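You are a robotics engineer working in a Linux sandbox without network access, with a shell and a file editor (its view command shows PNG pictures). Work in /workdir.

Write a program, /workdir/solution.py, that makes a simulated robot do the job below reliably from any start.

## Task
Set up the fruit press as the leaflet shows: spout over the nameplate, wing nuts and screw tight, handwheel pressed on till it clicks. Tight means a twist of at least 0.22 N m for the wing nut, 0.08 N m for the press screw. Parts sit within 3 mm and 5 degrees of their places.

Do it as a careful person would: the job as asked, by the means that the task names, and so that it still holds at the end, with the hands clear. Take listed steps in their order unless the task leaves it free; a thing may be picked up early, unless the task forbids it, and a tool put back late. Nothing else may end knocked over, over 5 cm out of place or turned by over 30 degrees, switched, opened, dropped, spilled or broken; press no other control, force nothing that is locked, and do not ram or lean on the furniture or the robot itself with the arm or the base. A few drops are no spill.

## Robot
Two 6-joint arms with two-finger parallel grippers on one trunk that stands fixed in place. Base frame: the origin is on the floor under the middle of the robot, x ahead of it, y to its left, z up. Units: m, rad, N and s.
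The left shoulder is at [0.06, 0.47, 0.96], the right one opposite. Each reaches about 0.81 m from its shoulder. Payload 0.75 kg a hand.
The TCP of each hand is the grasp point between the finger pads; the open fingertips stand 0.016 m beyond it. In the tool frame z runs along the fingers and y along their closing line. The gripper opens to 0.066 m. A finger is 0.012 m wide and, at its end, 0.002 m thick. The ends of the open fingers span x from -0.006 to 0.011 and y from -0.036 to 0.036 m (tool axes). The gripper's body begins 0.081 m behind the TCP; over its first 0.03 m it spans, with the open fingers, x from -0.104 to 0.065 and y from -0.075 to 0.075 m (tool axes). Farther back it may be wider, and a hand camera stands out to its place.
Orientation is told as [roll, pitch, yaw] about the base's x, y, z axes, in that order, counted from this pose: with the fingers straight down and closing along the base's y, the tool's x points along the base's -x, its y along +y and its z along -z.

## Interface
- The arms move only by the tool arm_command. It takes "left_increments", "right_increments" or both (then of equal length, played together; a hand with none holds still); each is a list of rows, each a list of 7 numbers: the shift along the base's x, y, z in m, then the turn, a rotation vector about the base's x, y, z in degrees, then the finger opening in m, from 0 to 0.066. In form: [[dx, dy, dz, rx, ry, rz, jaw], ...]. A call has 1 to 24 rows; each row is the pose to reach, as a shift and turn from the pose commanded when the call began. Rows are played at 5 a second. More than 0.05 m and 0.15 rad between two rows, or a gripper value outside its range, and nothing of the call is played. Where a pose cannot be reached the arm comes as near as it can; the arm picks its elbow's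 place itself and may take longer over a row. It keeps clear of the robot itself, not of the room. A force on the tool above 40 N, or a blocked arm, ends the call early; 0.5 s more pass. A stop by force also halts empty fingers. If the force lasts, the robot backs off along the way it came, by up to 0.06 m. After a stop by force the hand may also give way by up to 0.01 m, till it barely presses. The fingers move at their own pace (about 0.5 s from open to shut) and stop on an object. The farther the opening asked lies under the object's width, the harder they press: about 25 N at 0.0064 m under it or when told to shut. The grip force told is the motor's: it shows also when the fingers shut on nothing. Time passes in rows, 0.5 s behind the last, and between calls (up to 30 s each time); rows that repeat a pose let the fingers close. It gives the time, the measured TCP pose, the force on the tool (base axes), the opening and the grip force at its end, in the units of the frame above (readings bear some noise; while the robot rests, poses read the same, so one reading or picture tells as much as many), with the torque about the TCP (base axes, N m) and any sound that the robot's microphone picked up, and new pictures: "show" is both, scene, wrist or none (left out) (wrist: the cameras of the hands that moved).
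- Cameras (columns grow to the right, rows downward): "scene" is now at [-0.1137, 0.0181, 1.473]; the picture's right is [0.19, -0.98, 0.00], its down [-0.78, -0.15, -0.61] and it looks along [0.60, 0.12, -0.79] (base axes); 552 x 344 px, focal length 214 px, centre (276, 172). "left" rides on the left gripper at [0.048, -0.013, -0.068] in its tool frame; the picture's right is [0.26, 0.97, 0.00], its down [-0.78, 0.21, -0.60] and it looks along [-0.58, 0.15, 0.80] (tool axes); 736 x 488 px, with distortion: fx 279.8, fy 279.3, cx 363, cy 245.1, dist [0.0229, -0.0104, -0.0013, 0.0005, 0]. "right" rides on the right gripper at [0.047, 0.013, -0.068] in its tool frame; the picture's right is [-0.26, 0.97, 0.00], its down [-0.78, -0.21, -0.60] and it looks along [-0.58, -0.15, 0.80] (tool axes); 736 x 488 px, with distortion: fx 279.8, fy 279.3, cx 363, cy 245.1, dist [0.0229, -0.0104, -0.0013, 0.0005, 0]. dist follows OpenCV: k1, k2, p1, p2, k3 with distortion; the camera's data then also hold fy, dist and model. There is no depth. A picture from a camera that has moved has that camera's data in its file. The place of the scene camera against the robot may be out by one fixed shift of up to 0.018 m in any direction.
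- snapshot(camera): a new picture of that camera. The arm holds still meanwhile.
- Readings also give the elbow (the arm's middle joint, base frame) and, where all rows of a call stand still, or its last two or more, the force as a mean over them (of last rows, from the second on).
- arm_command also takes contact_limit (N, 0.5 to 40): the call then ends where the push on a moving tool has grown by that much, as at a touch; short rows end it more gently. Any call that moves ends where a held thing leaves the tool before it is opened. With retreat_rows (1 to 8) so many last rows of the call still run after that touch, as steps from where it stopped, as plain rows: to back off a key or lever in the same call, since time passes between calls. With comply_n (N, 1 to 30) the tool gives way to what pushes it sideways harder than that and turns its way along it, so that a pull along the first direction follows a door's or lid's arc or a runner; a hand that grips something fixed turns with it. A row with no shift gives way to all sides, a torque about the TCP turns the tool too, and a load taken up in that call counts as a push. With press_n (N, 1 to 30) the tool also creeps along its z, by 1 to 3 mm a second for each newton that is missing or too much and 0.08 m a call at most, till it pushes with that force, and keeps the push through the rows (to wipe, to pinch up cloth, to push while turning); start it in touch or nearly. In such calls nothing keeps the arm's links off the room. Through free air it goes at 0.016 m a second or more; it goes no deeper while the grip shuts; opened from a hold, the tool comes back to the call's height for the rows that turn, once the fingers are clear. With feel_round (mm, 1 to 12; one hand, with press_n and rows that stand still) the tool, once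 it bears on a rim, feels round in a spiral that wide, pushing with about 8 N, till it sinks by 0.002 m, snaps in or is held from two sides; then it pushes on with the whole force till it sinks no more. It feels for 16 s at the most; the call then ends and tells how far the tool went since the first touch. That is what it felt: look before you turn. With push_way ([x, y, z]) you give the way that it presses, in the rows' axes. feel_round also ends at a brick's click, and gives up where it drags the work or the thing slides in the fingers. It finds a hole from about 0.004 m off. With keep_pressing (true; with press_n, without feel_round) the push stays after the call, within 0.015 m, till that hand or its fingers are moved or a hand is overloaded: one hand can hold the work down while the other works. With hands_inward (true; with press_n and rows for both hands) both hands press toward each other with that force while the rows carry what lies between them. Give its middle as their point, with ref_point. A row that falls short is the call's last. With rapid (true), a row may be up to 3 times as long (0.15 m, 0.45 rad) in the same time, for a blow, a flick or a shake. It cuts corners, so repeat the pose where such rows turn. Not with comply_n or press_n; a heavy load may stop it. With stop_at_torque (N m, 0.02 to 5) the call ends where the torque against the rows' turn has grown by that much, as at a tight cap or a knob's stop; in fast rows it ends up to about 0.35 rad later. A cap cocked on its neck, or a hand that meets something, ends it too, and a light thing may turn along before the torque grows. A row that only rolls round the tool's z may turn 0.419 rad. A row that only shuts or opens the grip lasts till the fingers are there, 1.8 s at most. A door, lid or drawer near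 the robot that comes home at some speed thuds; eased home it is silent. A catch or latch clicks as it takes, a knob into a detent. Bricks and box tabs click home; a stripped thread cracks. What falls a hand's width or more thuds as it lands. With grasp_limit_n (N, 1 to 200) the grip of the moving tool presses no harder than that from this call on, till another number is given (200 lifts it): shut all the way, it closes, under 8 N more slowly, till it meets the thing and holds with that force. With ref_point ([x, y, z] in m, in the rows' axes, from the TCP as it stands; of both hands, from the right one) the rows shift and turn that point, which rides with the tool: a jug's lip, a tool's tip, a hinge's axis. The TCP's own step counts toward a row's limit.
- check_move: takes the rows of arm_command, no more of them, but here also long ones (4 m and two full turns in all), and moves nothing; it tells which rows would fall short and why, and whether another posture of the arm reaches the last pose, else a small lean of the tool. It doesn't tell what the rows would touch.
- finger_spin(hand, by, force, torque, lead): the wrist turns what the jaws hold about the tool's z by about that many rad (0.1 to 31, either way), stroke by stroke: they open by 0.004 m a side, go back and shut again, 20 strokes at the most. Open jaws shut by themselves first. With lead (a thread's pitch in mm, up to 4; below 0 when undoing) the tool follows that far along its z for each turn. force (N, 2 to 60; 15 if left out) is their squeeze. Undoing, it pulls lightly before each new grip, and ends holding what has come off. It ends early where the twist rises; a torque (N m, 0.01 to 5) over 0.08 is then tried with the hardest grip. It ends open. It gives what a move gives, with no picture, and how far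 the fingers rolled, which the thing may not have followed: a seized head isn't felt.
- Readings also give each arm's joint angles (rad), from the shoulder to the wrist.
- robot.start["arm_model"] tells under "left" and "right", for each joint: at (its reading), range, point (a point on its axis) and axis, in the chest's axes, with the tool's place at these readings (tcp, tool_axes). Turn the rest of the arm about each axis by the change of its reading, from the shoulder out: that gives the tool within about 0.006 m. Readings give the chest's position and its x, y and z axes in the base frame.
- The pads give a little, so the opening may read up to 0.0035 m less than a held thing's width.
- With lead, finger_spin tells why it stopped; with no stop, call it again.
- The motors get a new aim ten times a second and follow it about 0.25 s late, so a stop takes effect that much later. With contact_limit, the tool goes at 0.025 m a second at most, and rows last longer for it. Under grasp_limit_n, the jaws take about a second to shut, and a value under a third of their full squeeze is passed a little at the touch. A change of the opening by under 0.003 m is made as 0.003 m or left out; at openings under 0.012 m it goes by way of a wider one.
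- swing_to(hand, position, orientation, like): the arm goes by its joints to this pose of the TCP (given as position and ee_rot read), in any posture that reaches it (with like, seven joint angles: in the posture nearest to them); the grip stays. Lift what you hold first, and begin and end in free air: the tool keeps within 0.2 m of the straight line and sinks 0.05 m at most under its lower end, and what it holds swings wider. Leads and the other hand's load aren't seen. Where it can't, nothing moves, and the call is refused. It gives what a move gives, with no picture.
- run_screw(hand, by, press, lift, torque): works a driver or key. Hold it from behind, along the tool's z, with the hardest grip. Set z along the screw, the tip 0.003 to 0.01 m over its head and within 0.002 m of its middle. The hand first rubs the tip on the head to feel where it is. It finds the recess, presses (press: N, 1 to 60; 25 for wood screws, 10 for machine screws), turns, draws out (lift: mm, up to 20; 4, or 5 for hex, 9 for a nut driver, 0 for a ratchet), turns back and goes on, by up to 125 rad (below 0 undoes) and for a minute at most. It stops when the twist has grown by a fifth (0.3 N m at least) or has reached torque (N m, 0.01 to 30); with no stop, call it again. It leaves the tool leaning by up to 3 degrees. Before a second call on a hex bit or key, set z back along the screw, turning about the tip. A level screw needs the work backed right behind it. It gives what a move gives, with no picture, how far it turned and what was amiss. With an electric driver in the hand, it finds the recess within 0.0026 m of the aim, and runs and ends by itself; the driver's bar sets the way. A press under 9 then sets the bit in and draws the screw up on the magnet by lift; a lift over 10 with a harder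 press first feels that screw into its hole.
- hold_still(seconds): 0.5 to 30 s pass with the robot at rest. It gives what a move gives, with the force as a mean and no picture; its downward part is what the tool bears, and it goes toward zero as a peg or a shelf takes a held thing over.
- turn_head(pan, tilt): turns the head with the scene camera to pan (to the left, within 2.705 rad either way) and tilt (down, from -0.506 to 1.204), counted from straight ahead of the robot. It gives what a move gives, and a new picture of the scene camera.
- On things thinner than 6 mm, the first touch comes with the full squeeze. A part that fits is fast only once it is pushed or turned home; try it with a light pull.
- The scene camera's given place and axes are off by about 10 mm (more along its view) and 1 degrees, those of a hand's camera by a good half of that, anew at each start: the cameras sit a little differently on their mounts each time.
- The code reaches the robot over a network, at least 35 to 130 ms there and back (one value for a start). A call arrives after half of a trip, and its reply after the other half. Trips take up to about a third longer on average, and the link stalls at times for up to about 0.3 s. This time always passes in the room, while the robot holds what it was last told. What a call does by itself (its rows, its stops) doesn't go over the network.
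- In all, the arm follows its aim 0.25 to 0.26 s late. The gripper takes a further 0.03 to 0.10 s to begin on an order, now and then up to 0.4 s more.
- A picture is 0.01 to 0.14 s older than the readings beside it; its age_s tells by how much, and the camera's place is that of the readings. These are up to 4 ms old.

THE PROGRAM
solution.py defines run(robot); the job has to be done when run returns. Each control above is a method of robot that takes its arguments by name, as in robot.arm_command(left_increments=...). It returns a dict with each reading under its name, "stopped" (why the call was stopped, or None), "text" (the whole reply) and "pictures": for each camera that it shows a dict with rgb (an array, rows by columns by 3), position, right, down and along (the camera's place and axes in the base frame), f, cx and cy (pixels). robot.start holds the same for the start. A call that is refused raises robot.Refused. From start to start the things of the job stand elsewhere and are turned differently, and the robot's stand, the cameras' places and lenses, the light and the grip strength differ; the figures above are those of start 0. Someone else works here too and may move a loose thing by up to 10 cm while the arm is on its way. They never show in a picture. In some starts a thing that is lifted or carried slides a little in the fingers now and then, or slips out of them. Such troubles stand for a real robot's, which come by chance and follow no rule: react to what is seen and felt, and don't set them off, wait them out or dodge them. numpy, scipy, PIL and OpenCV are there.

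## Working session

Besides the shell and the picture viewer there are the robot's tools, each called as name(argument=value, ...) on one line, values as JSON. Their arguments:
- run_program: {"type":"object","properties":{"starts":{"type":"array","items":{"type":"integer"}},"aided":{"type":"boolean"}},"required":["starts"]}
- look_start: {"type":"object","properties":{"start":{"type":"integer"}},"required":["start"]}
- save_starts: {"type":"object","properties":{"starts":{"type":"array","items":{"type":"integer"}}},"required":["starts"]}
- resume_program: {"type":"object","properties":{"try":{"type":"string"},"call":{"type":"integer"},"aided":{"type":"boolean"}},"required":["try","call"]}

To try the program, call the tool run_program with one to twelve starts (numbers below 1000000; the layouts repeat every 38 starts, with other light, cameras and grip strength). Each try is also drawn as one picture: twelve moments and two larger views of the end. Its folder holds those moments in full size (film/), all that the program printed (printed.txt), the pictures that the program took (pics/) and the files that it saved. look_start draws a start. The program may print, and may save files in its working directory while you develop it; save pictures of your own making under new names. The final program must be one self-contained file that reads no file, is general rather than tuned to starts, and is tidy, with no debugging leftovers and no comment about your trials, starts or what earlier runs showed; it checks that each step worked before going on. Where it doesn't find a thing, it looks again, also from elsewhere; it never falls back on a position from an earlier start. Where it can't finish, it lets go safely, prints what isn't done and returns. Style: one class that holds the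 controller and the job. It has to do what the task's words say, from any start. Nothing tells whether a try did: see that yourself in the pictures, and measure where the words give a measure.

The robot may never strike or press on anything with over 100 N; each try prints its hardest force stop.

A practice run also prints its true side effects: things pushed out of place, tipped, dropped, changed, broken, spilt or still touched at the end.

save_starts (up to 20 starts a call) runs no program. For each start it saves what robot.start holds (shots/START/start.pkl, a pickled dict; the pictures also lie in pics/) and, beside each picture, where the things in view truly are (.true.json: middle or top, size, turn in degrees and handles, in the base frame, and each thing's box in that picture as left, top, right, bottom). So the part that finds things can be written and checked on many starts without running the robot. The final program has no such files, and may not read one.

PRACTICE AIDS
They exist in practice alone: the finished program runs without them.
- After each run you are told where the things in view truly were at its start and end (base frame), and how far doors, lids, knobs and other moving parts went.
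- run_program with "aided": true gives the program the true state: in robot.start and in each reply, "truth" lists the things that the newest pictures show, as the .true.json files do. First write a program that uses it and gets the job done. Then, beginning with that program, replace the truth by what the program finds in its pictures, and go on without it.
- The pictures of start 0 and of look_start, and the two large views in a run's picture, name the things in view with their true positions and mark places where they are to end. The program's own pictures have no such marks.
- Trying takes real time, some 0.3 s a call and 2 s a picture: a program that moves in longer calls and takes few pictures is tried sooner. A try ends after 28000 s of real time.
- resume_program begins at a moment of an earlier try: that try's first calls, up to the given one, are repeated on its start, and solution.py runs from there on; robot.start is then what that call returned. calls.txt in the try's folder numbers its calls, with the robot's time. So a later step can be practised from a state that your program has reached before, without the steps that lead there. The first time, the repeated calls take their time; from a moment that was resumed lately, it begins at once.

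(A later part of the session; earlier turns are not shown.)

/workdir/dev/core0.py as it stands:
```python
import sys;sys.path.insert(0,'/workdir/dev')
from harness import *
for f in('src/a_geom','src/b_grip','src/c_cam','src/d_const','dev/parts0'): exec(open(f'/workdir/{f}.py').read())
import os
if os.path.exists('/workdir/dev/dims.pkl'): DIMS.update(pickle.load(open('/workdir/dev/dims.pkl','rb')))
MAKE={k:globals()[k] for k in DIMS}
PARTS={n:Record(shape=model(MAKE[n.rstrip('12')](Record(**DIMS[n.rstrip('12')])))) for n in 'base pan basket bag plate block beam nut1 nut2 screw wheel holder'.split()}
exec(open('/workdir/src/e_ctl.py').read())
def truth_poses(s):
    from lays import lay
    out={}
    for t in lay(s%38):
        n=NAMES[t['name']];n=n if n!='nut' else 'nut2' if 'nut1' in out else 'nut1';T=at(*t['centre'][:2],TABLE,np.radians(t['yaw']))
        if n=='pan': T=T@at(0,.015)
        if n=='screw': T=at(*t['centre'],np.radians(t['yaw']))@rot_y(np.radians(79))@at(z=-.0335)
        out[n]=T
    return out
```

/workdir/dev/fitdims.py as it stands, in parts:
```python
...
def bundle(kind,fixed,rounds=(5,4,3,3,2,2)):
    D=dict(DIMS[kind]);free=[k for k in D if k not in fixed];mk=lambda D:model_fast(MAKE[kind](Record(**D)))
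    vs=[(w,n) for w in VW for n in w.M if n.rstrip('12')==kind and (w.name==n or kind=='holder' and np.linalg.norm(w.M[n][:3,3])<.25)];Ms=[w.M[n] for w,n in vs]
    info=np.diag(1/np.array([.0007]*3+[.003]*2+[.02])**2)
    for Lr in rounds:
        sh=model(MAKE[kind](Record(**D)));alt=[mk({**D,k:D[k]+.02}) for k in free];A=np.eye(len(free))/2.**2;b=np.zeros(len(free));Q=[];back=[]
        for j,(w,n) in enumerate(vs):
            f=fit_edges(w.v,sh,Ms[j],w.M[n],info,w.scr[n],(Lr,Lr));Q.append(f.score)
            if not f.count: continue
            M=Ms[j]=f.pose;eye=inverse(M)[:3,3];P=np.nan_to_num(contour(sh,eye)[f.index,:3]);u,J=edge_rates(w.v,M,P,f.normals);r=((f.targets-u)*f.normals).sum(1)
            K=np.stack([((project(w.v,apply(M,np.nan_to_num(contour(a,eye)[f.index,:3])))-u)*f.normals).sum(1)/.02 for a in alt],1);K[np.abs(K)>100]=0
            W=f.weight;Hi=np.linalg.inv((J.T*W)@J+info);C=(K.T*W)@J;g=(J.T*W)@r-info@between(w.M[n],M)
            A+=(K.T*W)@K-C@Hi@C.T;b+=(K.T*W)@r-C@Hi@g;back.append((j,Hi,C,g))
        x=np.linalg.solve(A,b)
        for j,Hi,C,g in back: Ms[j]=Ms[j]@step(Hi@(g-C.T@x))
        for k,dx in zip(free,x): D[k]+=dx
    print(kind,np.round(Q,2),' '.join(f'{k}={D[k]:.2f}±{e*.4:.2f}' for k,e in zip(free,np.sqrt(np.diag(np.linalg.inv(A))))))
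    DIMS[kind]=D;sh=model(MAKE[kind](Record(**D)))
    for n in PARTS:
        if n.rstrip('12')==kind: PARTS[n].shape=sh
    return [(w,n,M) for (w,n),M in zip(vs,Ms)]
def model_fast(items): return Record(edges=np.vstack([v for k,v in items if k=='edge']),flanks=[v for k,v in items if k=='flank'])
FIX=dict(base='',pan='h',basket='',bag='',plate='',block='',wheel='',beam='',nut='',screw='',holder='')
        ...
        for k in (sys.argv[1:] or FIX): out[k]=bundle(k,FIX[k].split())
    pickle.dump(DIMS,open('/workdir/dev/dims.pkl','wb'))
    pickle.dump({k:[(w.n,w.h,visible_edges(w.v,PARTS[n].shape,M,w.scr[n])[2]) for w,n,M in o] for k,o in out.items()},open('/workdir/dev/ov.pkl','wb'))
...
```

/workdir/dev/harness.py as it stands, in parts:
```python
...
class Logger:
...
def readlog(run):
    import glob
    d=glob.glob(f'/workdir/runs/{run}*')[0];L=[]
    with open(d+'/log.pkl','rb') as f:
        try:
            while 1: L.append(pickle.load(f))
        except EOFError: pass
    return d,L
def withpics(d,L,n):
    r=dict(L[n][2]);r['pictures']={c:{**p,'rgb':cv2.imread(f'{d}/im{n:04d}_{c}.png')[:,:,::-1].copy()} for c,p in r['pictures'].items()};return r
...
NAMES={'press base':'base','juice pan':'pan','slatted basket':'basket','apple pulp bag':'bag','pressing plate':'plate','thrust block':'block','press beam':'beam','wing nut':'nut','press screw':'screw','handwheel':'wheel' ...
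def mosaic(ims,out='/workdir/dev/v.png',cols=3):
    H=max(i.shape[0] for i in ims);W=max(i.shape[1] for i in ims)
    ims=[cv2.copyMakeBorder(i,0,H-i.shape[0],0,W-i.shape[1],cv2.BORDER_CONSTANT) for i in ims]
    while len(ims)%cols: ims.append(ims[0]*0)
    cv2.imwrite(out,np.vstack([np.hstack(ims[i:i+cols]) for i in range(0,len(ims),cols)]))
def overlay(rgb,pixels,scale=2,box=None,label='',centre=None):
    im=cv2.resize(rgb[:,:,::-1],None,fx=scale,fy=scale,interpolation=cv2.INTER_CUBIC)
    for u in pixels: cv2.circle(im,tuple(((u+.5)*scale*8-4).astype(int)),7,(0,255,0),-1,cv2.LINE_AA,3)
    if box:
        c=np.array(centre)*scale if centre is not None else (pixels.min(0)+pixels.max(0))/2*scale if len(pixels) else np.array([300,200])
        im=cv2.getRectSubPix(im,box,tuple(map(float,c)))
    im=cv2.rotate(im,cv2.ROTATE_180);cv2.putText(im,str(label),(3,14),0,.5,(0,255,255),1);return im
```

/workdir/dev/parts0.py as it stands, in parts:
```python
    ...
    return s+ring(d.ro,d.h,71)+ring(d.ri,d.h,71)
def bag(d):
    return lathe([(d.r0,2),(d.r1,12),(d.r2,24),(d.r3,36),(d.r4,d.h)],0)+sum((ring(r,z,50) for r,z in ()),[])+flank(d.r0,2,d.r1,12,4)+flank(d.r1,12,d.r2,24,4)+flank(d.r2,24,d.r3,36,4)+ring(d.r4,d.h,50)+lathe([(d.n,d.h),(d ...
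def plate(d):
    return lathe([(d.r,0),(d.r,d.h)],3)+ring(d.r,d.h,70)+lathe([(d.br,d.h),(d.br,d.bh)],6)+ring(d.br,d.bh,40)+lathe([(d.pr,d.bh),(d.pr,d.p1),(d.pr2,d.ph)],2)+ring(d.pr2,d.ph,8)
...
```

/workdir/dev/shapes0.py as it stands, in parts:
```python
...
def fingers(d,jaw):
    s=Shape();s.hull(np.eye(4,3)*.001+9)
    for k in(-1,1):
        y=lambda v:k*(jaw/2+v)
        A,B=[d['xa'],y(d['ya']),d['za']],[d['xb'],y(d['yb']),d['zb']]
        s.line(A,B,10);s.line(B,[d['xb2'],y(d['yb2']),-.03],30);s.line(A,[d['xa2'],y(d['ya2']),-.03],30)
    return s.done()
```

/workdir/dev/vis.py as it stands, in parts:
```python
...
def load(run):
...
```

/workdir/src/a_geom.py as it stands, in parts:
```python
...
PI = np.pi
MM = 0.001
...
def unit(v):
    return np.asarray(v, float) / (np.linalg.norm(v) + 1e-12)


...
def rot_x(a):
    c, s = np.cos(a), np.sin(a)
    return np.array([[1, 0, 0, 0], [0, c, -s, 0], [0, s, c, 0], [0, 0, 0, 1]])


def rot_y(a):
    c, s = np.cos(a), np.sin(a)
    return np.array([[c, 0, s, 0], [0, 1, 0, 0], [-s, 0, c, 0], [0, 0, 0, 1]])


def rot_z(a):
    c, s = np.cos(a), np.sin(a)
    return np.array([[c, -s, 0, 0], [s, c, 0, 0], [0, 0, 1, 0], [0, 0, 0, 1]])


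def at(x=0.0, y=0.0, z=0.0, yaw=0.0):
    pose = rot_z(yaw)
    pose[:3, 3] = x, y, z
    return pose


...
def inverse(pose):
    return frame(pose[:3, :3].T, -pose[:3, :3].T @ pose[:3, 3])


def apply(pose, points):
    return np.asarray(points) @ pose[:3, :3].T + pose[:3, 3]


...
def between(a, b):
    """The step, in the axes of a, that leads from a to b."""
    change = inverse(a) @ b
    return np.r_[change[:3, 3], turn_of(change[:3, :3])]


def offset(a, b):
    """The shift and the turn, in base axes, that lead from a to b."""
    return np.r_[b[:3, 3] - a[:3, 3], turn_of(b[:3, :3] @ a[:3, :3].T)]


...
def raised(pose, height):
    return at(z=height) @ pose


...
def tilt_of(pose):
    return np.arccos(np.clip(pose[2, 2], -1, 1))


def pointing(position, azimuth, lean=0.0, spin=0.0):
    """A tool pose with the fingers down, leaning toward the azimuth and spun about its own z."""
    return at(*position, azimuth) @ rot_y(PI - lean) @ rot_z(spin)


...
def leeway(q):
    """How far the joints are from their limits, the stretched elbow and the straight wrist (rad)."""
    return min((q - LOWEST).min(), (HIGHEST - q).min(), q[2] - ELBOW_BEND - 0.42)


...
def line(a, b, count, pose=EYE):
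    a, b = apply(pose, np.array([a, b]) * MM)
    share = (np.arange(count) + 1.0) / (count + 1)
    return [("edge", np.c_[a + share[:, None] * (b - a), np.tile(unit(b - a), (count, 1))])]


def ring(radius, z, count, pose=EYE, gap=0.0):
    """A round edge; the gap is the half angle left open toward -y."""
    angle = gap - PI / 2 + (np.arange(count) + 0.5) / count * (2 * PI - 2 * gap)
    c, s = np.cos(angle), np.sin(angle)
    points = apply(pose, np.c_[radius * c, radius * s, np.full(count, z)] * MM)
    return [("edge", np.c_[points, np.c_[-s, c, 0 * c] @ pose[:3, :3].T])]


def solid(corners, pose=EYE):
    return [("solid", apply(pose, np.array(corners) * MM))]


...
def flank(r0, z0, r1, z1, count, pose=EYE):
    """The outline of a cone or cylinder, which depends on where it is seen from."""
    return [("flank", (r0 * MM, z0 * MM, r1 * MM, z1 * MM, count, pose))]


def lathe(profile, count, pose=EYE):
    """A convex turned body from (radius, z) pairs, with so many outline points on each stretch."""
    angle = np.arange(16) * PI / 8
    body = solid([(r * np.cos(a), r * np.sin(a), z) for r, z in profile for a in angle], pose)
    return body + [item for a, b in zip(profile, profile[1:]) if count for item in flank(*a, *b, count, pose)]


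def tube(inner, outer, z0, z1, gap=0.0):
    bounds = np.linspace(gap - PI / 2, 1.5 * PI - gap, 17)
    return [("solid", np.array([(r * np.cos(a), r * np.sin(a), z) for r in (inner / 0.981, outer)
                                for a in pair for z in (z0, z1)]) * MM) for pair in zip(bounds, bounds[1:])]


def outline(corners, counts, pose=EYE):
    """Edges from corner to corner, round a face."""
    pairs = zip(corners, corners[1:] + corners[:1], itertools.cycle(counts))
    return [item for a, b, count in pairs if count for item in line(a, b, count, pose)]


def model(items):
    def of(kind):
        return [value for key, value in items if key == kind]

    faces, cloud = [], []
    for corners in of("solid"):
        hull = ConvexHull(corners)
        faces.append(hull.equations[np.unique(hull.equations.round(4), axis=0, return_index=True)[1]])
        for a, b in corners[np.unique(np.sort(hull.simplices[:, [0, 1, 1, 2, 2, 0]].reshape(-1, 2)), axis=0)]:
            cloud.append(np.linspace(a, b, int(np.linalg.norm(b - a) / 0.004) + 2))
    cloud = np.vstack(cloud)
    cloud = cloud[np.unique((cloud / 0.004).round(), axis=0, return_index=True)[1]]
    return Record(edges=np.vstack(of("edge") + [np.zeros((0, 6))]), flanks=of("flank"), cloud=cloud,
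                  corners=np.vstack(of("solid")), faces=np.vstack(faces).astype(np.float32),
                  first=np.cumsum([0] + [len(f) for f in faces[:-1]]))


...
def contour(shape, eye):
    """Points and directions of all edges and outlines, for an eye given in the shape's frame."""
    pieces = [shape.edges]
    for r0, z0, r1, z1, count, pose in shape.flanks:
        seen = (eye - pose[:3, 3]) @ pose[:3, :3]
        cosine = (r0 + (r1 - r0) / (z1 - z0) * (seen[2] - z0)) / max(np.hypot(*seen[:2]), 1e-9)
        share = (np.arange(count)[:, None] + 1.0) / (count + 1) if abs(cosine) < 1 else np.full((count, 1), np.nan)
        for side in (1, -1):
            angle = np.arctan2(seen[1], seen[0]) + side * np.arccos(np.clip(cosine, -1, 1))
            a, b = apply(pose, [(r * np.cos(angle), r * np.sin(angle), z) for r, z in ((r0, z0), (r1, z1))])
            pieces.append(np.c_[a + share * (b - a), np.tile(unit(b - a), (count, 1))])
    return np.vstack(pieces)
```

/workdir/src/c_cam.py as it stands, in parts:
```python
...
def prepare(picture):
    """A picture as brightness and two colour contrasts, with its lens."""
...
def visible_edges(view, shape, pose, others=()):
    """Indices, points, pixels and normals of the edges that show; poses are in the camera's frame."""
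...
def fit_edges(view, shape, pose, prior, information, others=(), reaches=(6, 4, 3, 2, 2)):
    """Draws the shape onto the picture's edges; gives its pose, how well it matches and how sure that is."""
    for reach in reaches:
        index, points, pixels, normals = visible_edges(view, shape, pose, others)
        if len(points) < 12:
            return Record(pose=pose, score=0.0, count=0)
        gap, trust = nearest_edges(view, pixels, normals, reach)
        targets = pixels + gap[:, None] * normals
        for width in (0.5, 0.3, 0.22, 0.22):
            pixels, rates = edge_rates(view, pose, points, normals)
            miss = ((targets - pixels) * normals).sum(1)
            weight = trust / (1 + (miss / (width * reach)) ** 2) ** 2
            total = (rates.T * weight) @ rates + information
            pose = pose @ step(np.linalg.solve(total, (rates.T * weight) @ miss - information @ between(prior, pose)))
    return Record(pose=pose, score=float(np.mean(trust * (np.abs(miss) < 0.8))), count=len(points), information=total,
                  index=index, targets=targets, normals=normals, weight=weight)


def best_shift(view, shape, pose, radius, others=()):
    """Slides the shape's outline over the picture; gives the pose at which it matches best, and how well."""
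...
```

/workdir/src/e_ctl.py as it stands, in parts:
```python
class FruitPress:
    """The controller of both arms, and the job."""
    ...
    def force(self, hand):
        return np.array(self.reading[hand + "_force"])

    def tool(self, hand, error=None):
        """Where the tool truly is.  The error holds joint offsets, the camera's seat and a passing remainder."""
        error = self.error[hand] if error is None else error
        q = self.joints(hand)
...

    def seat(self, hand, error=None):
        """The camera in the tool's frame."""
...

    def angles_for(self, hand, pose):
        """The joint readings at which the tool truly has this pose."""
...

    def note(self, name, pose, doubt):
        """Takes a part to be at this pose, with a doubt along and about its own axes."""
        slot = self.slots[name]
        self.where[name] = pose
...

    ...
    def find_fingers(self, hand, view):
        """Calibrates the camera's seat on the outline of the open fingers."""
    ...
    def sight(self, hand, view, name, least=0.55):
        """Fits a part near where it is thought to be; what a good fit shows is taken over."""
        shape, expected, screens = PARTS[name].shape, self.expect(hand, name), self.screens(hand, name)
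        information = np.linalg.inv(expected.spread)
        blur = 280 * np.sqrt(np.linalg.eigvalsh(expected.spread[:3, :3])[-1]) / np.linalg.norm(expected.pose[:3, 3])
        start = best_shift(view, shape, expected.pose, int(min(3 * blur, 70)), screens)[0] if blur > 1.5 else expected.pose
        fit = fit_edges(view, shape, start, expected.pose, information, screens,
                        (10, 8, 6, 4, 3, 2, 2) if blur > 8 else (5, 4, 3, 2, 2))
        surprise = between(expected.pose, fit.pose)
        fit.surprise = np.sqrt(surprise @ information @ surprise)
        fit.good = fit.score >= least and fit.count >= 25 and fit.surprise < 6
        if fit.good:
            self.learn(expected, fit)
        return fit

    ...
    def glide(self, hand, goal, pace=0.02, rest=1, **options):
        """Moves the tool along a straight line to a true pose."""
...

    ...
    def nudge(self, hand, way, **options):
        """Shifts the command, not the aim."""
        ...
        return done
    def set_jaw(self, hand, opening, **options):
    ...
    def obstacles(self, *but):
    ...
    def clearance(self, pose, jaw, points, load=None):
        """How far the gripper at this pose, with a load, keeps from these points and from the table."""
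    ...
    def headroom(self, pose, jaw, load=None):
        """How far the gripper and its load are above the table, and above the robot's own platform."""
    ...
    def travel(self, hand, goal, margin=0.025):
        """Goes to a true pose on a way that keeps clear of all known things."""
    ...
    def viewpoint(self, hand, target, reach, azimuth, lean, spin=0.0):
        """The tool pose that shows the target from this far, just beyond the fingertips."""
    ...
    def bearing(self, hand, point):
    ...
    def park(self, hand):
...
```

View /workdir/dev/v.png

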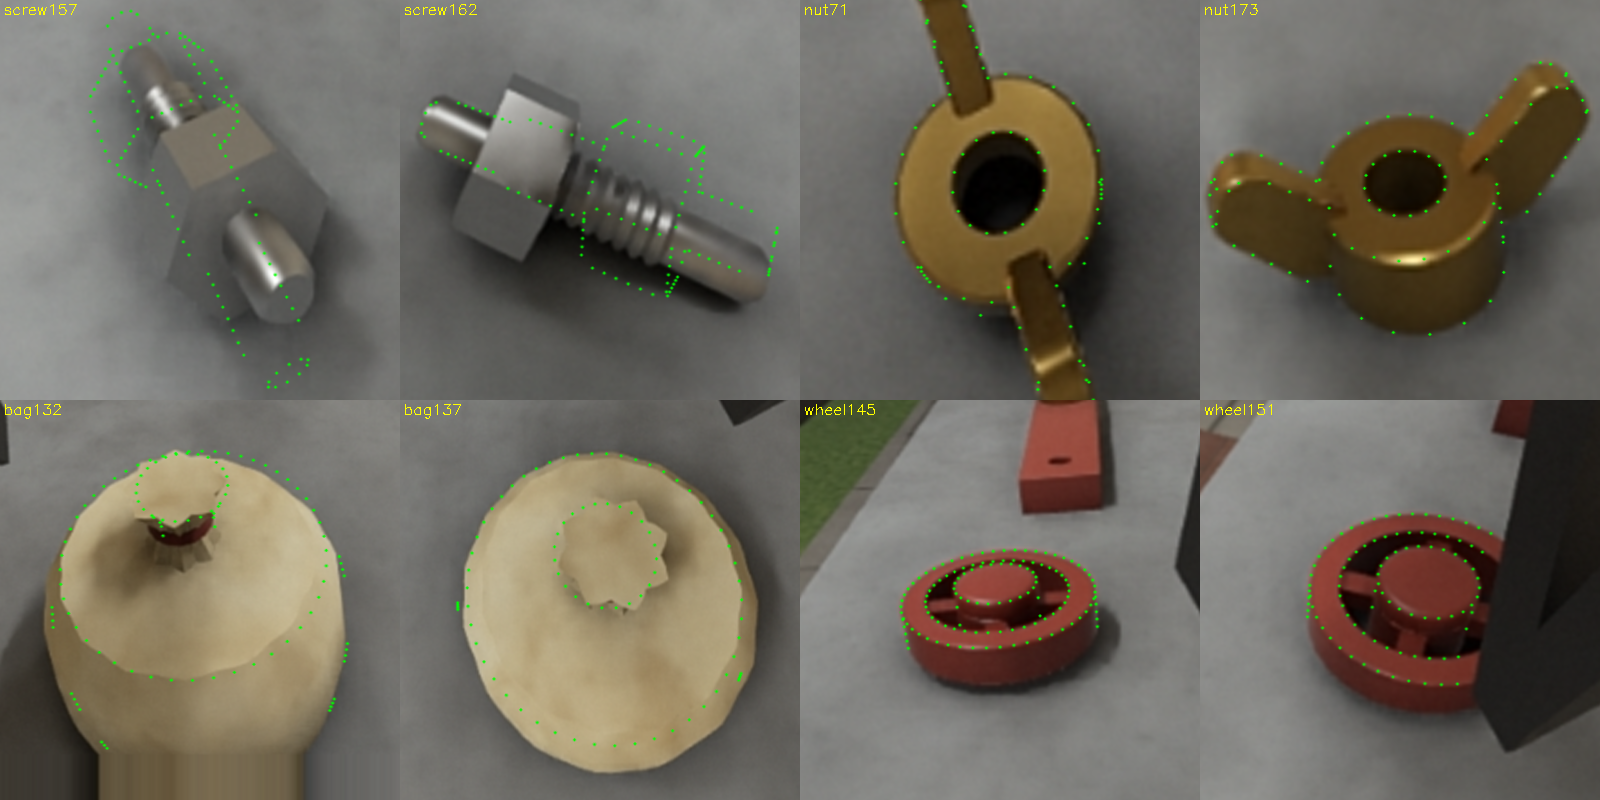

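```bash
cd /workdir; python - <<'E'
s=open('src/a_geom.py').read()
s=s.replace('''def tube(''','''def bulge(profile, count):
    """A rounded body whose outline wanders over its surface with the eye."""
    return lathe(profile, 0) + [("bulge", (np.array(profile) * MM, count))]


def tube(''')
s=s.replace('''flanks=of("flank"), cloud=cloud,
                  corners''','''flanks=of("flank"), bulges=of("bulge"),
                  cloud=cloud, corners''')
s=s.replace('''    return np.vstack(pieces)
''','''    for profile, count in shape.bulges:
        c, s = np.cos(np.arange(count) * 2 * PI / count), np.sin(np.arange(count) * 2 * PI / count)
        out = np.arctan2(profile[:, 0] - (eye[0] * c + eye[1] * s)[:, None], eye[2] - profile[:, 1])
        r, z = profile[out.argmax(1)].T
        pieces.append(np.c_[r * c, r * s, z, -s, c, 0 * c])
    return np.vstack(pieces)
''')
open('src/a_geom.py','w').write(s)
s=open('src/c_cam.py').read()
s=s.replace("np.abs(miss) < 0.8)","np.abs(miss) < 0.4 * reach)")
open('src/c_cam.py','w').write(s)
s=open('dev/parts0.py').read()
a=s.index("def bag");b=s.index("def plate")
s=s[:a]+'''def bag(d):
    return bulge([(d.r0,2),(d.r1,10),(d.r2,20),(d.r3,31),(d.r4,d.h)],72)+lathe([(d.n,d.h),(d.n,d.nh)],2)+lathe([(d.n,d.nh),(d.tr,d.th)],0)+ring(d.tr,d.th,29)
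'''+s[b:]
open('dev/parts0.py','w').write(s)
s=open('dev/core0.py').read()
s=s.replace("np.radians(t['yaw']))@rot_y(np.radians(79))@at(z=-.0335)","np.radians(t['yaw']+180))@rot_y(np.radians(79))@at(z=-.0335,yaw=float(os.environ.get('ROLL',0)))")
open('dev/core0.py','w').write(s)
s=open('dev/fitdims.py').read()
s=s.replace("flanks=[v for k,v in items if k=='flank'])","flanks=[v for k,v in items if k=='flank'],bulges=[v for k,v in items if k=='bulge'])")
s=s.replace("    for Lr in rounds:","    for Lr in (rounds if kind!='bag' else (8,6,6,6)):")
open('dev/fitdims.py','w').write(s)
import pickle
D=pickle.load(open('dev/dims.pkl','rb'));del D['screw'];pickle.dump(D,open('dev/dims.pkl','wb'))
E
python dev/fitdims.py screw bag | grep -E '^(screw|bag)'; python - <<'E'
import sys; sys.path.insert(0,'/workdir/dev')
from core0 import *
d,L=readlog('010');ov=pickle.load(open('/workdir/dev/ov.pkl','rb'));ims=[]
for k,js in(('screw',(1,3,4,5)),('bag',(1,2,3,5))):
    for j in js:
        n,h,px=ov[k][j];im=withpics(d,L,n)['pictures'][h]['rgb'];ims.append(overlay(im,px,{'nut':4,'bag':1.5}.get(k,2.2),(340,340),f'{k}{n}'))
mosaic(ims,cols=4)
E
```

```text
screw [0.65 0.61 0.79 0.84 0.58 0.75] p0=4.36±0.08 p1=3.00±0.80 pr=4.75±0.03 t0=18.00±0.80 tr=5.67±0.04 c0=38.70±0.09 c1=52.68±0.09 sr=4.79±0.04 s1=64.00±0.80 s0=3.64±0.08 L=64.59±0.10 hr=14.38±0.02
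bag [0.94 0.81 0.86 0.83 0.82 0.89 0.98] r0=37.18±0.08 r1=38.98±0.06 r2=39.72±0.04 r3=38.75±0.03 r4=33.88±0.13 h=38.36±0.14 n=6.88±0.13 nh=50.99±0.80 tr=11.79±0.03 th=59.08±0.09
screw [0.64 0.61 0.78 0.84 0.58 0.76] p0=4.41±0.08 p1=3.00±0.80 pr=4.77±0.03 t0=18.00±0.80 tr=5.64±0.04 c0=38.78±0.09 c1=52.74±0.09 sr=4.79±0.04 s1=64.00±0.80 s0=3.66±0.07 L=64.60±0.10 hr=14.37±0.02
bag [0.94 0.81 0.9  0.83 0.83 0.88 0.99] r0=37.60±0.07 r1=39.18±0.06 r2=39.70±0.04 r3=38.70±0.03 r4=33.04±0.14 h=38.61±0.14 n=6.84±0.08 nh=50.99±0.80 tr=11.89±0.03 th=59.00±0.08
bag [ 0.5811 -0.3797  0.74  ] [-79.   0.]
screw [ 0.2971 -0.4064  0.7456] [-88.3  79.1]
```

View /workdir/dev/v.png

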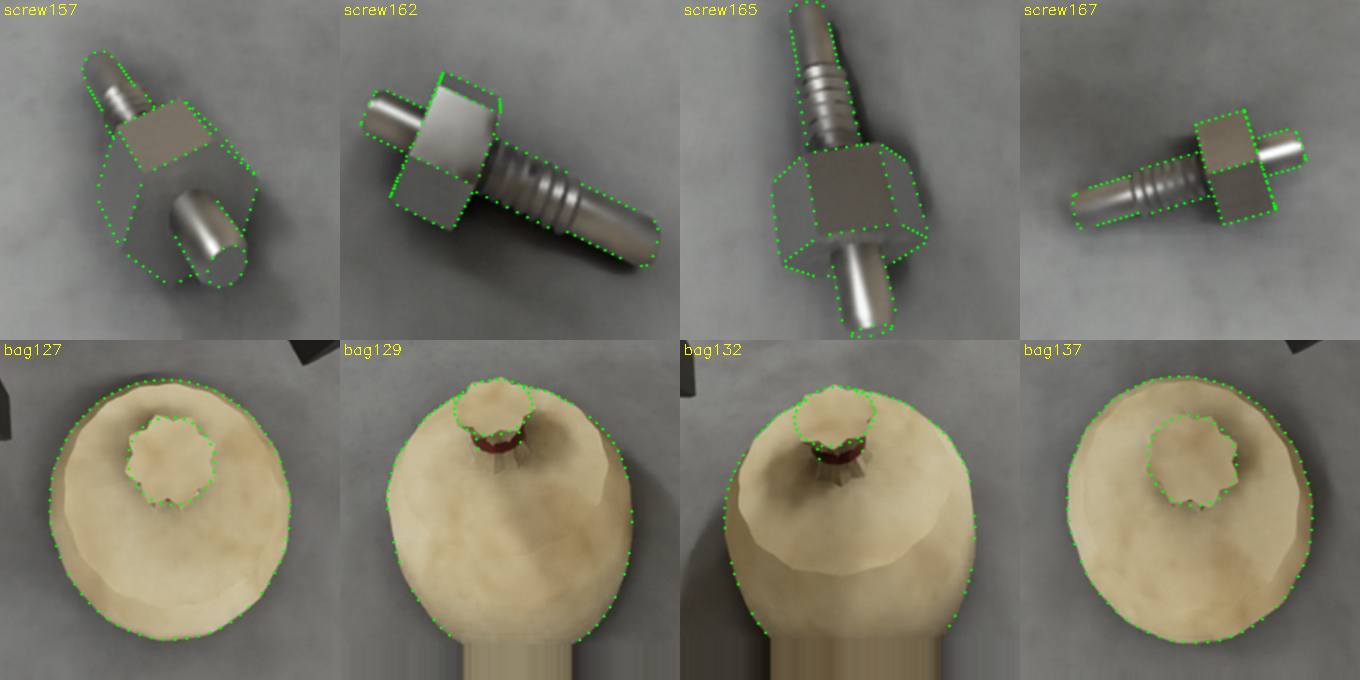

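```bash
cd /workdir/src && cat > b_parts.py <<'E'
def base_shape():
    items = box((-128.7, 128.7), (-78.4, 78.4), (0, 28.4))
    for side in (-1, 1):
        items += flank(3.6, -126, 3.6, 126, 30, at(0, side * 0.0758, 0.026) @ rot_y(PI / 2))
        items += flank(3.6, -76, 3.6, 76, 20, at(side * 0.1261, 0, 0.026) @ rot_x(PI / 2))
        post = at(side * 0.1)
        items += lathe([(16.8, 29.6), (16.8, 34.4), (8.7, 39.6)], 0, post)
        items += ring(16.8, 29.6, 24, post) + ring(16.8, 34.4, 24, post)
        items += lathe([(8.7, 39.6), (8.7, 149.7)], 26, post) + ring(8.7, 149.7, 20, post)
        items += lathe([(3.85, 149.7), (3.85, 184)], 12, post) + ring(3.85, 149.7, 10, post) + ring(3.85, 184, 12, post)
        for y in (-0.0531, 0.0531):
            pin = at(side * 0.0531, y)
            items += lathe([(3.8, 29.6), (3.8, 37.4), (1.5, 41)], 2, pin) + ring(3.8, 29.6, 10, pin)
    return model(items)


def pan_shape():
    items = tube(64.7, 70, 0, 24, 0.208) + lathe([(65, 0), (65, 3.5)], 0) + flank(70, 0, 70, 24, 4)
    items += ring(70, 24, 80, gap=0.208) + ring(64.7, 24, 80, gap=0.208)
    items += box((-11.3, 11.3), (-99.5, -60), (0, 3.5)) + line((-11.3, -99.5, 3.5), (11.3, -99.5, 3.5), 8)
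    for s in (-1, 1):
        items += box((s * 11.3, s * 14.4), (-99.5, -68), (0, 15.8)) + line((s * 13.4, -63.3, 24), (s * 14.4, -68.5, 24), 3)
        items += outline([(s * x, y, 15.8) for x, y in ((11.3, -70), (11.3, -99.5), (14.4, -99.5), (14.4, -70))],
                         (10, 1, 10, 0))
        for y in (-0.03935, 0.03935):
            items += lathe([(2.5, 3.5), (2.5, 9.9), (1.4, 13)], 2, at(s * 0.03935, y))
    return model(items)


def basket_shape():
    return model(tube(44.1, 50.9, 0, 69.5) + flank(50.9, 5, 50.9, 69.5, 10)
                 + ring(44.1, 0, 30) + ring(44.1, 69.5, 71) + ring(50.7, 69.5, 71))


def bag_shape():
    return model(bulge([(37, 2), (39.1, 10), (39.7, 20), (38.7, 31), (33.3, 38.6)], 72)
                 + lathe([(6.8, 38.6), (6.8, 51)], 2) + lathe([(6.8, 51), (11.9, 59)], 0) + ring(11.9, 59, 29))


def plate_shape():
    return model(lathe([(41.9, 0), (41.9, 11.7)], 3) + ring(41.9, 11.7, 70) + lathe([(20.5, 11.7), (20.5, 35.5)], 6)
                 + ring(20.5, 35.5, 40) + lathe([(5, 35.5), (5, 39.5), (3, 45.8)], 2) + ring(3, 45.8, 8))


def block_shape():
    return model(lathe([(24.7, 0), (24.7, 23.6)], 8) + ring(24.7, 23.6, 50)
                 + lathe([(14, 23.6), (14, 26.1)], 0) + ring(14, 26.1, 40))


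def beam_shape():
    corners = [(-118.1, -15.9), (118.1, -15.9), (118.1, 15.9), (-118.1, 15.9)]
    items = box((-118.1, 118.1), (-15.9, 15.9), (0, 15.8))
    items += outline([(*c, 15.8) for c in corners], (44, 10)) + outline([(*c, 0) for c in corners], (16, 4))
    items += lathe([(14.25, 15.8), (14.25, 23.6)], 2) + ring(14.25, 23.6, 30) + ring(6.4, 23.6, 20)
    return model(items + ring(4.6, 15.8, 16, at(0.1)) + ring(4.6, 15.8, 16, at(-0.1)))


def nut_shape():
    items = lathe([(9.35, 0), (9.35, 10.6)], 4) + ring(9.35, 10.6, 24) + ring(4.2, 10.6, 16) + ring(9.35, 0, 16)
    wing = [(10.4, 1.5), (20.2, 13.3), (18.9, 17.9), (15.5, 19.7), (6.7, 10.6)]
    for s in (-1, 1):
        items += solid([(s * x, y, z) for x, z in wing for y in (-1.9, 1.9)])
        for y in (-1.9, 1.9):
            items += outline([(s * x, y, z) for x, z in wing], (5, 2, 2, 4, 0))
        for x, z in wing[1:3]:
            items += line((s * x, -1.9, z), (s * x, 1.9, z), 2)
    return model(items)


def screw_shape():
    hexagon = [(14.4 * np.sin(a), 14.4 * np.cos(a)) for a in np.arange(6) * PI / 3]
    items = lathe([(4.75, 0), (4.75, 18)], 8) + ring(4.4, 0, 10) + lathe([(5.65, 18), (5.65, 38.8)], 8)
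    items += lathe([(4.8, 52.7), (4.8, 62), (3.65, 64.6)], 0) + flank(4.8, 52.7, 4.8, 62, 6) + ring(3.65, 64.6, 10)
    items += solid([(*c, z) for c in hexagon for z in (38.8, 52.7)])
    for z in (38.8, 52.7):
        items += outline([(*c, z) for c in hexagon], (6,))
    return model(items + [item for c in hexagon for item in line((*c, 38.8), (*c, 52.7), 6)])


def wheel_shape():
    return model(tube(20.7, 27.9, 0, 14.8) + ring(27.9, 14.8, 50) + ring(20.7, 14.8, 40) + flank(27.9, 0, 27.9, 14.8, 5)
                 + lathe([(11.8, 0), (11.8, 18.4)], 2) + ring(11.8, 18.4, 24))


def holder_shape():
    corners = [(-24.9, -24.9), (24.9, -24.9), (24.9, 24.9), (-24.9, 24.9)]
    items = box((-25, 25), (-25, 25), (0, 50)) + outline([(*c, 50) for c in corners], (14,)) + ring(7.4, 50, 20)
    return model(items + [item for c in corners for item in line((*c, 0), (*c, 50), 10)])


def part(shape, period=0.0, seat=0.0, entry=0.0, grip=(0, 0, 0), width=0.0, opening=0.0, rough=1):
    """A part looks the same after a turn by its period (0: after any).  Its seat is its height on the press, its
    entry the way down to it.  The grip gives radius and height of the spot held, and how far the tips go past it."""
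    middle = (shape.corners.min(0) + shape.corners.max(0)) / 2 * UP
    return Record(shape=shape, period=period, seat=seat * MM, entry=entry * MM, grip=np.array(grip) * MM,
                  width=width * MM, opening=opening * MM, rough=rough, middle=middle,
                  radius=np.hypot(*shape.corners[:, :2].T).max(), size=np.ptp(shape.corners, axis=0).max())


PARTS = {
    "base": part(base_shape(), PI),
    "pan": part(pan_shape(), 2 * PI, 29.6, 13, (67.4, 16, 8), 5.3, 20),
    "basket": part(basket_shape(), 0, 33.1, 11, (47.5, 58, 12), 7, 26),
    "bag": part(bag_shape(), 0, 33.1, 70, (0, 51, 8), 16, 42, rough=3),
    "plate": part(plate_shape(), 0, 73, 30, (0, 25, 9), 41, 58),
    "block": part(block_shape(), 0, 108.5, 12, (0, 14, 8), 49.5, 66),
    "beam": part(beam_shape(), PI, 149.7, 37, (0, 9, 6), 32, 50),
    "nut1": part(nut_shape(), PI, 165.5, 21, (0, 6, 4.5), 18.7, 36),
    "nut2": part(nut_shape(), PI, 165.5, 21, (0, 6, 4.5), 18.7, 36),
    "screw": part(screw_shape(), PI / 3, 134.5, 41, (0, 45.8, 6), 25, 46),
    "wheel": part(wheel_shape(), 0, 187.2, 14, (0, 8, 6), 55, 66),
    "holder": part(holder_shape(), PI / 2),
}
E
cat > f_skill.py <<'E'
    # ------------------------------------------------------------ taking and setting down

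    def grasps(self, name, pose):
        """Tool poses, in the part's frame, that hold a part lying at this pose."""
        spec = PARTS[name]
        radius, height, past = spec.grip
        depth = at(-0.001, 0, past - 0.017)
        leans = np.radians(np.arange(-42, 49, 6))
        if name == "screw":
            spot, heading = apply(pose, [0, 0, height]), np.arctan2(-pose[1, 2], -pose[0, 2])
            return [Record(pose=inverse(pose) @ pointing(spot, heading + turn, lean) @ depth, lean=lean)
                    for turn in (0, PI) for lean in leans]
        turns = (0, PI) if spec.period == PI else np.radians(np.arange(0, 360, 15))
        return [Record(pose=rot_z(turn) @ pointing((0, side, height), 0, lean) @ depth, lean=lean)
                for turn in turns for side in {radius, -radius} for lean in leans]

    def ease(self, hand, name, place, grasp, rise, points):
        """How comfortably the hand holds a part at a place and lifts it from there; below 0 it cannot."""
        pose, jaw = place @ grasp, PARTS[name].opening
        postures = [self.angles_for(hand, raised(pose, height)) for height in (0, rise)]
        joints = min(leeway(q) for q in postures)
        if joints < 0 or self.headroom(pose, jaw) < -0.0015:
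            return -1.0
        room = min(self.clearance(raised(pose, height), jaw, points) for height in (0, 0.015, 0.035))
        return min(joints / 0.25, (room - 0.002) / 0.006, 1.0)

    def plan_carry(self, name, goals, rise, hands=HANDS):
        """The best hand, grasp and goal with which a part can go straight from where it lies to one of the goals."""
        points, place, options = self.obstacles(name), self.where[name], []
        own = PARTS[name].shape.cloud
        own = own[np.abs(np.hypot(*own[:, :2].T) - 0.0556) < 0.004] if name == "pan" else own[:0]
        for hand, grasp in itertools.product(hands, self.grasps(name, place)):
            if leeway(self.angles_for(hand, raised(place @ grasp.pose, 0.03))) < 0:
                continue
            if self.clearance(grasp.pose, PARTS[name].opening, own[own[:, 2] > 0.005]) < 0.002:
                continue
            for goal in goals(hand, grasp.pose):
                postures = [self.angles_for(hand, pose @ grasp.pose) for pose in (place, raised(goal, rise))]
                leans = sum(PI - tilt_of(pose @ grasp.pose) for pose in (place, goal))
                cost = leans + sum(0.1 * abs(q[5]) + 0.1 * abs(q[3]) + 4 * max(0.2 - leeway(q), 0) for q in postures)
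                if leeway(postures[1]) >= 0:
                    options.append(Record(hand=hand, grasp=grasp.pose, goal=goal, cost=cost))
        best = None
        for option in sorted(options, key=lambda o: o.cost):
            if best and option.cost > best.cost:
                break
            ease = min(self.ease(option.hand, name, place, option.grasp, 0.03, points),
                       self.ease(option.hand, name, option.goal, option.grasp, rise, points))
            option.cost += 1 - ease
            if ease >= 0 and (not best or option.cost < best.cost):
                best = option
        return best

    def turned(self, name, pose):
        """The poses that are as good as this one for the part."""
        period = PARTS[name].period if PARTS[name].period in (PI, 2 * PI) and name[:3] != "nut" else PI / 12
        return [pose @ rot_z(turn) for turn in np.arange(0, 2 * PI - 0.01, period)]

    def inspect(self, hand, name, least=0.55):
        return self.sight(hand, self.picture(hand), name, least)

    def standoff(self, hand, pose, rise):
        """A pose this much higher than the given one, drawn back toward the shoulder if need be."""
        back = unit((SHOULDER[hand] - pose[:3, 3]) * [1, 1, 0])
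        options = [at(*(back * k * 0.01 + UP * rise)) @ pose for k in range(8)]
        return next((option for option in options if leeway(self.angles_for(hand, option)) > 0), options[-1])

    def descend(self, hand, goal, stride=0.012, press=0.012):
        """Lowers the tool to the goal, keeping it on line; gives how much higher it stopped."""
        stuck = 0.0
        for _ in range(30):
            miss = offset(self.tool(hand), goal)
            if -miss[2] < 0.001 or stuck > press:
                break
            way = np.r_[miss[:2], max(miss[2] * 0.9 - 0.0005, -stride), miss[3:]]
            if stuck > 0.004:
                way = np.r_[0, 0, min(way[2], -0.003), 0, 0, 0]
            self.nudge(hand, way)
            gone = offset(self.tool(hand), goal)[2] - miss[2]
            stuck = max(stuck - way[2] - 2 * max(gone, 0), 0)
        return -offset(self.tool(hand), goal)[2]

    def rise(self, hand, height):
        """Lifts the tool straight up; the first part of the command only undoes the joints' friction."""
        goal = self.standoff(hand, self.tool(hand), height)
        line_up = raised(self.tool(hand), min(height, 0.03))
        for target in (line_up, goal):
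            for _ in range(3):
                miss = offset(self.tool(hand), target)
                if miss[2] > 0.006:
                    self.nudge(hand, miss + [0, 0, 0.004, 0, 0, 0])

    def check_hold(self, hand, view):
        """Fits the held part, to see how it sits in the fingers."""
        load = self.held[hand]
        prior = inverse(self.seat(hand)) @ load.pose
        shape, screens, rough = PARTS[load.name].shape, self.screens(hand, load.name), PARTS[load.name].rough
        information = np.diag(np.array([0.002, 0.002, 0.002, 0.04, 0.04, 0.04]) ** -2.0)
        fits = [fit_edges(view, shape, start, prior, information, screens, np.minimum(np.array([10, 7, 5, 3, 2, 2]) * rough, 12))
                for start in (prior, best_shift(view, shape, prior, 30, screens)[0])]
        fit = max(fits, key=lambda f: f.score)
        if fit.score > 0.5:
            load.pose = self.seat(hand) @ fit.pose
        return fit

    def take(self, hand, name, grasp):
        spec = PARTS[name]
        self.jaw[hand] = OPEN
        self.travel(hand, self.standoff(hand, self.where[name] @ grasp, 0.06))
        if not self.inspect(hand, name, 0.45).good:
            return False
        self.jaw[hand] = spec.opening
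        above = spec.shape.corners[:, 2].max() - spec.grip[1] + spec.grip[2] + 0.008 if name != "screw" else 0.028
        self.glide(hand, raised(self.where[name] @ grasp, above))
        self.settle(hand, raised(self.where[name] @ grasp, above), 0.001, 0.005, 0.015, 4)
        self.inspect(hand, name, 0.45)
        goal = self.where[name] @ grasp
        self.settle(hand, raised(goal, above), 0.0012, 0.008, 0.02, 3)
        self.descend(hand, goal)
        self.settle(hand, goal, 0.0008, 0.003, 0.02, 2)
        self.set_jaw(hand, 0.0)
        pose = inverse(self.tool(hand)) @ self.where.pop(name)
        self.held[hand] = Record(name=name, pose=at(0, (inverse(grasp) - pose)[1, 3]) @ pose)
        self.rise(hand, 0.03)
        return True

    def let_go(self, hand):
        load, self.held[hand] = self.held[hand], None
        self.note(load.name, self.tool(hand) @ load.pose, [0.002, 0.002, 0.002, 0.03, 0.03, 0.03])
        self.set_jaw(hand, PARTS[load.name].opening)

E
cat > ../dev/core.py <<'E'
import sys,os;sys.path.insert(0,'/workdir/dev')
from harness import *
import glob
exec(compile(''.join(open(f).read() for f in sorted(glob.glob('/workdir/src/*.py'))),'/workdir/dev/all.py','exec'))
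open('/workdir/dev/all.py','w').write(''.join(open(f).read() for f in sorted(glob.glob('/workdir/src/*.py'))))
def truth_poses(s):
    from lays import lay
    out={}
    for t in lay(s%38):
        n=NAMES[t['name']];n=n if n!='nut' else 'nut2' if 'nut1' in out else 'nut1';T=at(*t['centre'][:2],TABLE,np.radians(t['yaw']))
        if n=='pan': T=T@at(0,.015)
        if n=='screw': T=at(*t['centre'],np.radians(t['yaw']+180))@rot_y(np.radians(79))@at(z=-.032)
        out[n]=T
    return out
def mm(v): return np.round(np.r_[np.asarray(v)[:3]*1e3,np.degrees(np.asarray(v)[3:])],1)
class Dev(FruitPress):
    "keeps overlays of the fits, and checkpoints"
    base_n=0;verbose=True
    def log(s,*a):
        with open('dev.txt','a') as f: print(s.robot.n+s.base_n,*a,file=f)
    def picture(s,hand):
        v=super().picture(hand);v.n=s.robot.n;v.hand=hand;return v
    def keep(s,hand,view,name,fit):
        px=visible_edges(view,PARTS[name].shape,fit.pose,s.screens(hand,name))[2]
        with open('fits.pkl','ab') as f: pickle.dump((getattr(view,'n',0),hand,name,fit.score,px),f)
    def sight(s,hand,view,name,*a,**k):
        before=offset(s.tool(hand),s.where[name]);f=super().sight(hand,view,name,*a,**k);s.keep(hand,view,name,f)
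        s.log('sight',hand,name,round(f.score,2),f.count,round(f.surprise,1),f.good,mm(offset(s.tool(hand),s.where[name])-before)[:3]);return f
    def check_hold(s,hand,view):
        b=s.held[hand].pose;f=super().check_hold(hand,view);s.keep(hand,view,s.held[hand].name,f)
        s.log('hold',s.held[hand].name,round(f.score,2),f.count,mm(between(b,s.held[hand].pose)),'w',s.width(hand));return f
    def settle(s,hand,goal,*a,**k):
        n=s.robot.n;b=mm(offset(goal,s.tool(hand)));r=super().settle(hand,goal,*a,**k);s.log('settle',r,s.robot.n-n,b,'->',mm(offset(goal,s.tool(hand))));return r
    def descend(s,hand,goal,*a,**k):
        n=s.robot.n;r=super().descend(hand,goal,*a,**k);s.log('descend',s.robot.n-n,mm(offset(goal,s.tool(hand))),s.force(hand));return r
    def call(s,name,**k):
        r=super().call(name,**k)
        if r.get('stopped') or 'out of reach' in r['text']: s.log('STOP',name,r.get('stopped'),[l for l in r['text'].split('\n') if not l.startswith(('left_','right_','clock','chest','head','right j','left j'))])
        return r
    def mark(s,tag):
        n=s.robot.n+s.base_n;s.log('MARK',tag);pickle.dump({k:v for k,v in s.__dict__.items() if k!='robot'},open(f'state_{tag}.pkl','wb'));print('mark',tag,n,end='; ')
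        open(f'state_{tag}.n','w').write(str(n))
def resume(robot,run,tag,cls=Dev):
    d=glob.glob(f'/workdir/runs/{run}*')[0];s=cls.__new__(cls);s.__dict__.update(pickle.load(open(f'{d}/state_{tag}.pkl','rb')));s.robot=Logger(robot);s.base_n=int(open(f'{d}/state_{tag}.n').read());return s
def fits(run):
    d=glob.glob(f'/workdir/runs/{run}*')[0];out=[]
    with open(d+'/fits.pkl','rb') as f:
        try:
            while 1: out.append(pickle.load(f))
        except EOFError: pass
    return d,out
def show(run,ns,cols=3,scale=.75,box=None,centre=None):
    d,F=fits(run);ims=[]
    for n in ns:
        for f in glob.glob(f'{d}/im{n:04d}_*.png'):
            fs=[x for x in F if x[0]==n];px=np.vstack([x[4] for x in fs]+[np.zeros((0,2))])
            ims.append(overlay(cv2.imread(f)[:,:,::-1],px,scale,box,f'{n} '+' '.join(f'{x[2]}{x[3]:.2f}' for x in fs),centre))
    mosaic(ims,cols=cols)
E
cd /workdir; mv src/b_parts.py src/b_parts.py.tmp; printf '\n\n' >> src/b_parts.py.tmp; mv src/b_parts.py.tmp src/b_parts.py
python - <<'E'
s=open('/workdir/src/e_ctl.py').read()
s=s.replace("(10, 8, 6, 4, 3, 2, 2) if blur > 8 else (5, 4, 3, 2, 2))","np.maximum((10, 8, 6, 4, 3, 2, 2) if blur > 8 else (5, 4, 3, 2, 2), 2 * PARTS[name].rough))")
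open('/workdir/src/e_ctl.py','w').write(s)
E
cat > solution.py <<'E'
import sys; sys.path.insert(0,'/workdir/dev')
from core import *
S=18
def calibrate(s):
    for h in HANDS:
        tg=apply(s.where['base'],[0,0,.07]);b=s.bearing(h,tg);k=0
        for daz,lean,spin,far in((0,.5,0,.33),(0,0.15,0,.24),(.9,.55,0,.26),(-.9,.55,0,.26),(0,.25,-1.6,.26),(0,.3,1.5,.26),(0,.7,0,.3)):
            P=s.viewpoint(h,tg,far,b+daz,lean,spin)
            if leeway(s.angles_for(h,P))<0 or s.clearance(P,OPEN,s.obstacles())<.02: continue
            s.travel(h,P);v=s.picture(h);s.sight(h,v,'base');k+=1
            if k>=4: break
        s.park(h)
def put(s,name,refs):
    spec=PARTS[name];seat=lambda:s.where['base']@at(z=spec.seat)
    plan=s.plan_carry(name,lambda h,g:s.turned(name,seat()),spec.entry+.012)
    h=plan.hand;turn=inverse(seat())@plan.goal;s.log('PLAN',name,h,round(plan.cost,2),'lean',np.degrees(PI-tilt_of(plan.goal@plan.grasp)).round())
    if not s.take(h,name,plan.grasp): print('lost',name);return
    s.check_hold(h,s.picture(h))
    goal=lambda:seat()@turn@inverse(s.held[h].pose)
    s.travel(h,raised(goal(),spec.entry+.02))
    for k in range(2):
        v=s.picture(h);s.check_hold(h,v)
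        for r in refs: s.sight(h,v,r)
        s.settle(h,raised(goal(),spec.entry+.005),.0006,.003,.008)
    s.descend(h,goal());v=s.picture(h);s.check_hold(h,v);s.log('before release',mm(between(seat()@turn,s.tool(h)@s.held[h].pose)))
    s.let_go(h);s.rise(h,.07);v=s.picture(h);s.sight(h,v,'base');s.sight(h,v,name);s.log('SEATED',name,mm(between(seat()@turn,s.where[name])))
    s.park(h);s.mark(name)
def run(robot):
    s=Dev(Logger(robot));t0=time.time()
    for n,p in truth_poses(S).items(): s.note(n,p,[.001,.001,.0002,.001,.001,.01] if n=='base' else [.004,.004,.0003,.002,.002,.03])
    for h in HANDS: s.find_fingers(h,prepare(robot.start['pictures'][h]))
    for h in HANDS: s.park(h)
    calibrate(s);s.mark('cal')
    put(s,'pan',['base']);put(s,'basket',['base','pan']);put(s,'bag',['base','basket']);put(s,'plate',['base','basket']);put(s,'block',['base','plate'])
    print(time.time()-t0)
E
python - <<'E'
import sys; sys.path.insert(0,'/workdir/dev')
from core import *
for S in (18,1,12):
  st=pickle.load(open(f'/workdir/shots/{S}/start.pkl','rb'));s=FruitPress(Record(start=st))
  for n,p in truth_poses(S).items(): s.note(n,p,[.001]*6)
  for name in 'pan basket bag plate block beam'.split():
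    t=time.time();spec=PARTS[name];seat=s.where['base']@at(z=spec.seat)
    p=s.plan_carry(name,lambda h,g:s.turned(name,seat),spec.entry+.012)
    print(name,p and (p.hand,round(p.cost,2),np.degrees(PI-tilt_of(p.goal@p.grasp)).round()),round(time.time()-t,1),end='; ');s.where[name]=seat
  print()
E
```

```text
Traceback (most recent call last):
  File "<stdin>", line 5, in <module>
  File "/workdir/dev/core.py", line 10, in truth_poses
    n=NAMES[t['name']];n=n if n!='nut' else 'nut2' if 'nut1' in out else 'nut1';T=at(*t['centre'][:2],TABLE,np.radians(t['yaw']))
      ~~~~~^^^^^^^^^^^
KeyError: 'fruit press leaflet'
```

```bash
cd /workdir; sed -i "s/^    for t in lay(s%38):/    for t in lay(s%38):\n        if t['name'] not in NAMES: continue/" dev/core.py; cat > dev/t6.py <<'E'
import sys; sys.path.insert(0,'/workdir/dev')
from core import *
for S in (18,1,12):
  st=pickle.load(open(f'/workdir/shots/{S}/start.pkl','rb'));s=FruitPress(Record(start=st))
  for n,p in truth_poses(S).items(): s.note(n,p,[.001]*6)
  print(list(s.where))
  for name in 'pan basket bag plate block beam'.split():
    t=time.time();spec=PARTS[name];seat=s.where['base']@at(z=spec.seat)
    p=s.plan_carry(name,lambda h,g:s.turned(name,seat),spec.entry+.012)
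    print(name,p and (p.hand,round(p.cost,2),np.degrees(PI-tilt_of(p.goal@p.grasp)).round()),round(time.time()-t,1),end='; ');s.where[name]=seat
  print()
E
python dev/t6.py | sed 's/np.float[36][24]//g'
```

```text
['base', 'pan', 'basket', 'bag', 'plate', 'block', 'beam', 'nut1', 'nut2', 'screw', 'wheel', 'holder']
pan ('left', (0.79), (0.0)) 0.2; basket ('right', (0.11), (0.0)) 1.8; bag ('right', (0.65), (6.0)) 2.1; plate ('left', (1.68), (18.0)) 3.5; block ('left', (0.92), (18.0)) 0.8; beam ('right', (1.56), (12.0)) 0.1; 
['base', 'pan', 'basket', 'bag', 'plate', 'block', 'beam', 'nut1', 'nut2', 'screw', 'wheel', 'holder']
pan ('left', (1.92), (24.0)) 0.2; basket ('right', (0.67), (12.0)) 1.9; bag ('right', (1.9), (18.0)) 3.8; plate None 2.9; block ('left', (1.87), (42.0)) 1.3; beam ('right', (2.09), (30.0)) 0.0; 
['base', 'pan', 'basket', 'bag', 'plate', 'block', 'beam', 'nut1', 'nut2', 'screw', 'wheel', 'holder']
pan ('left', (1.28), (18.0)) 0.3; basket ('right', (1.5), (36.0)) 0.5; bag None 3.3; plate ('left', (2.27), (30.0)) 3.8; block ('left', (1.39), (30.0)) 1.1; beam None 0.0; 
```

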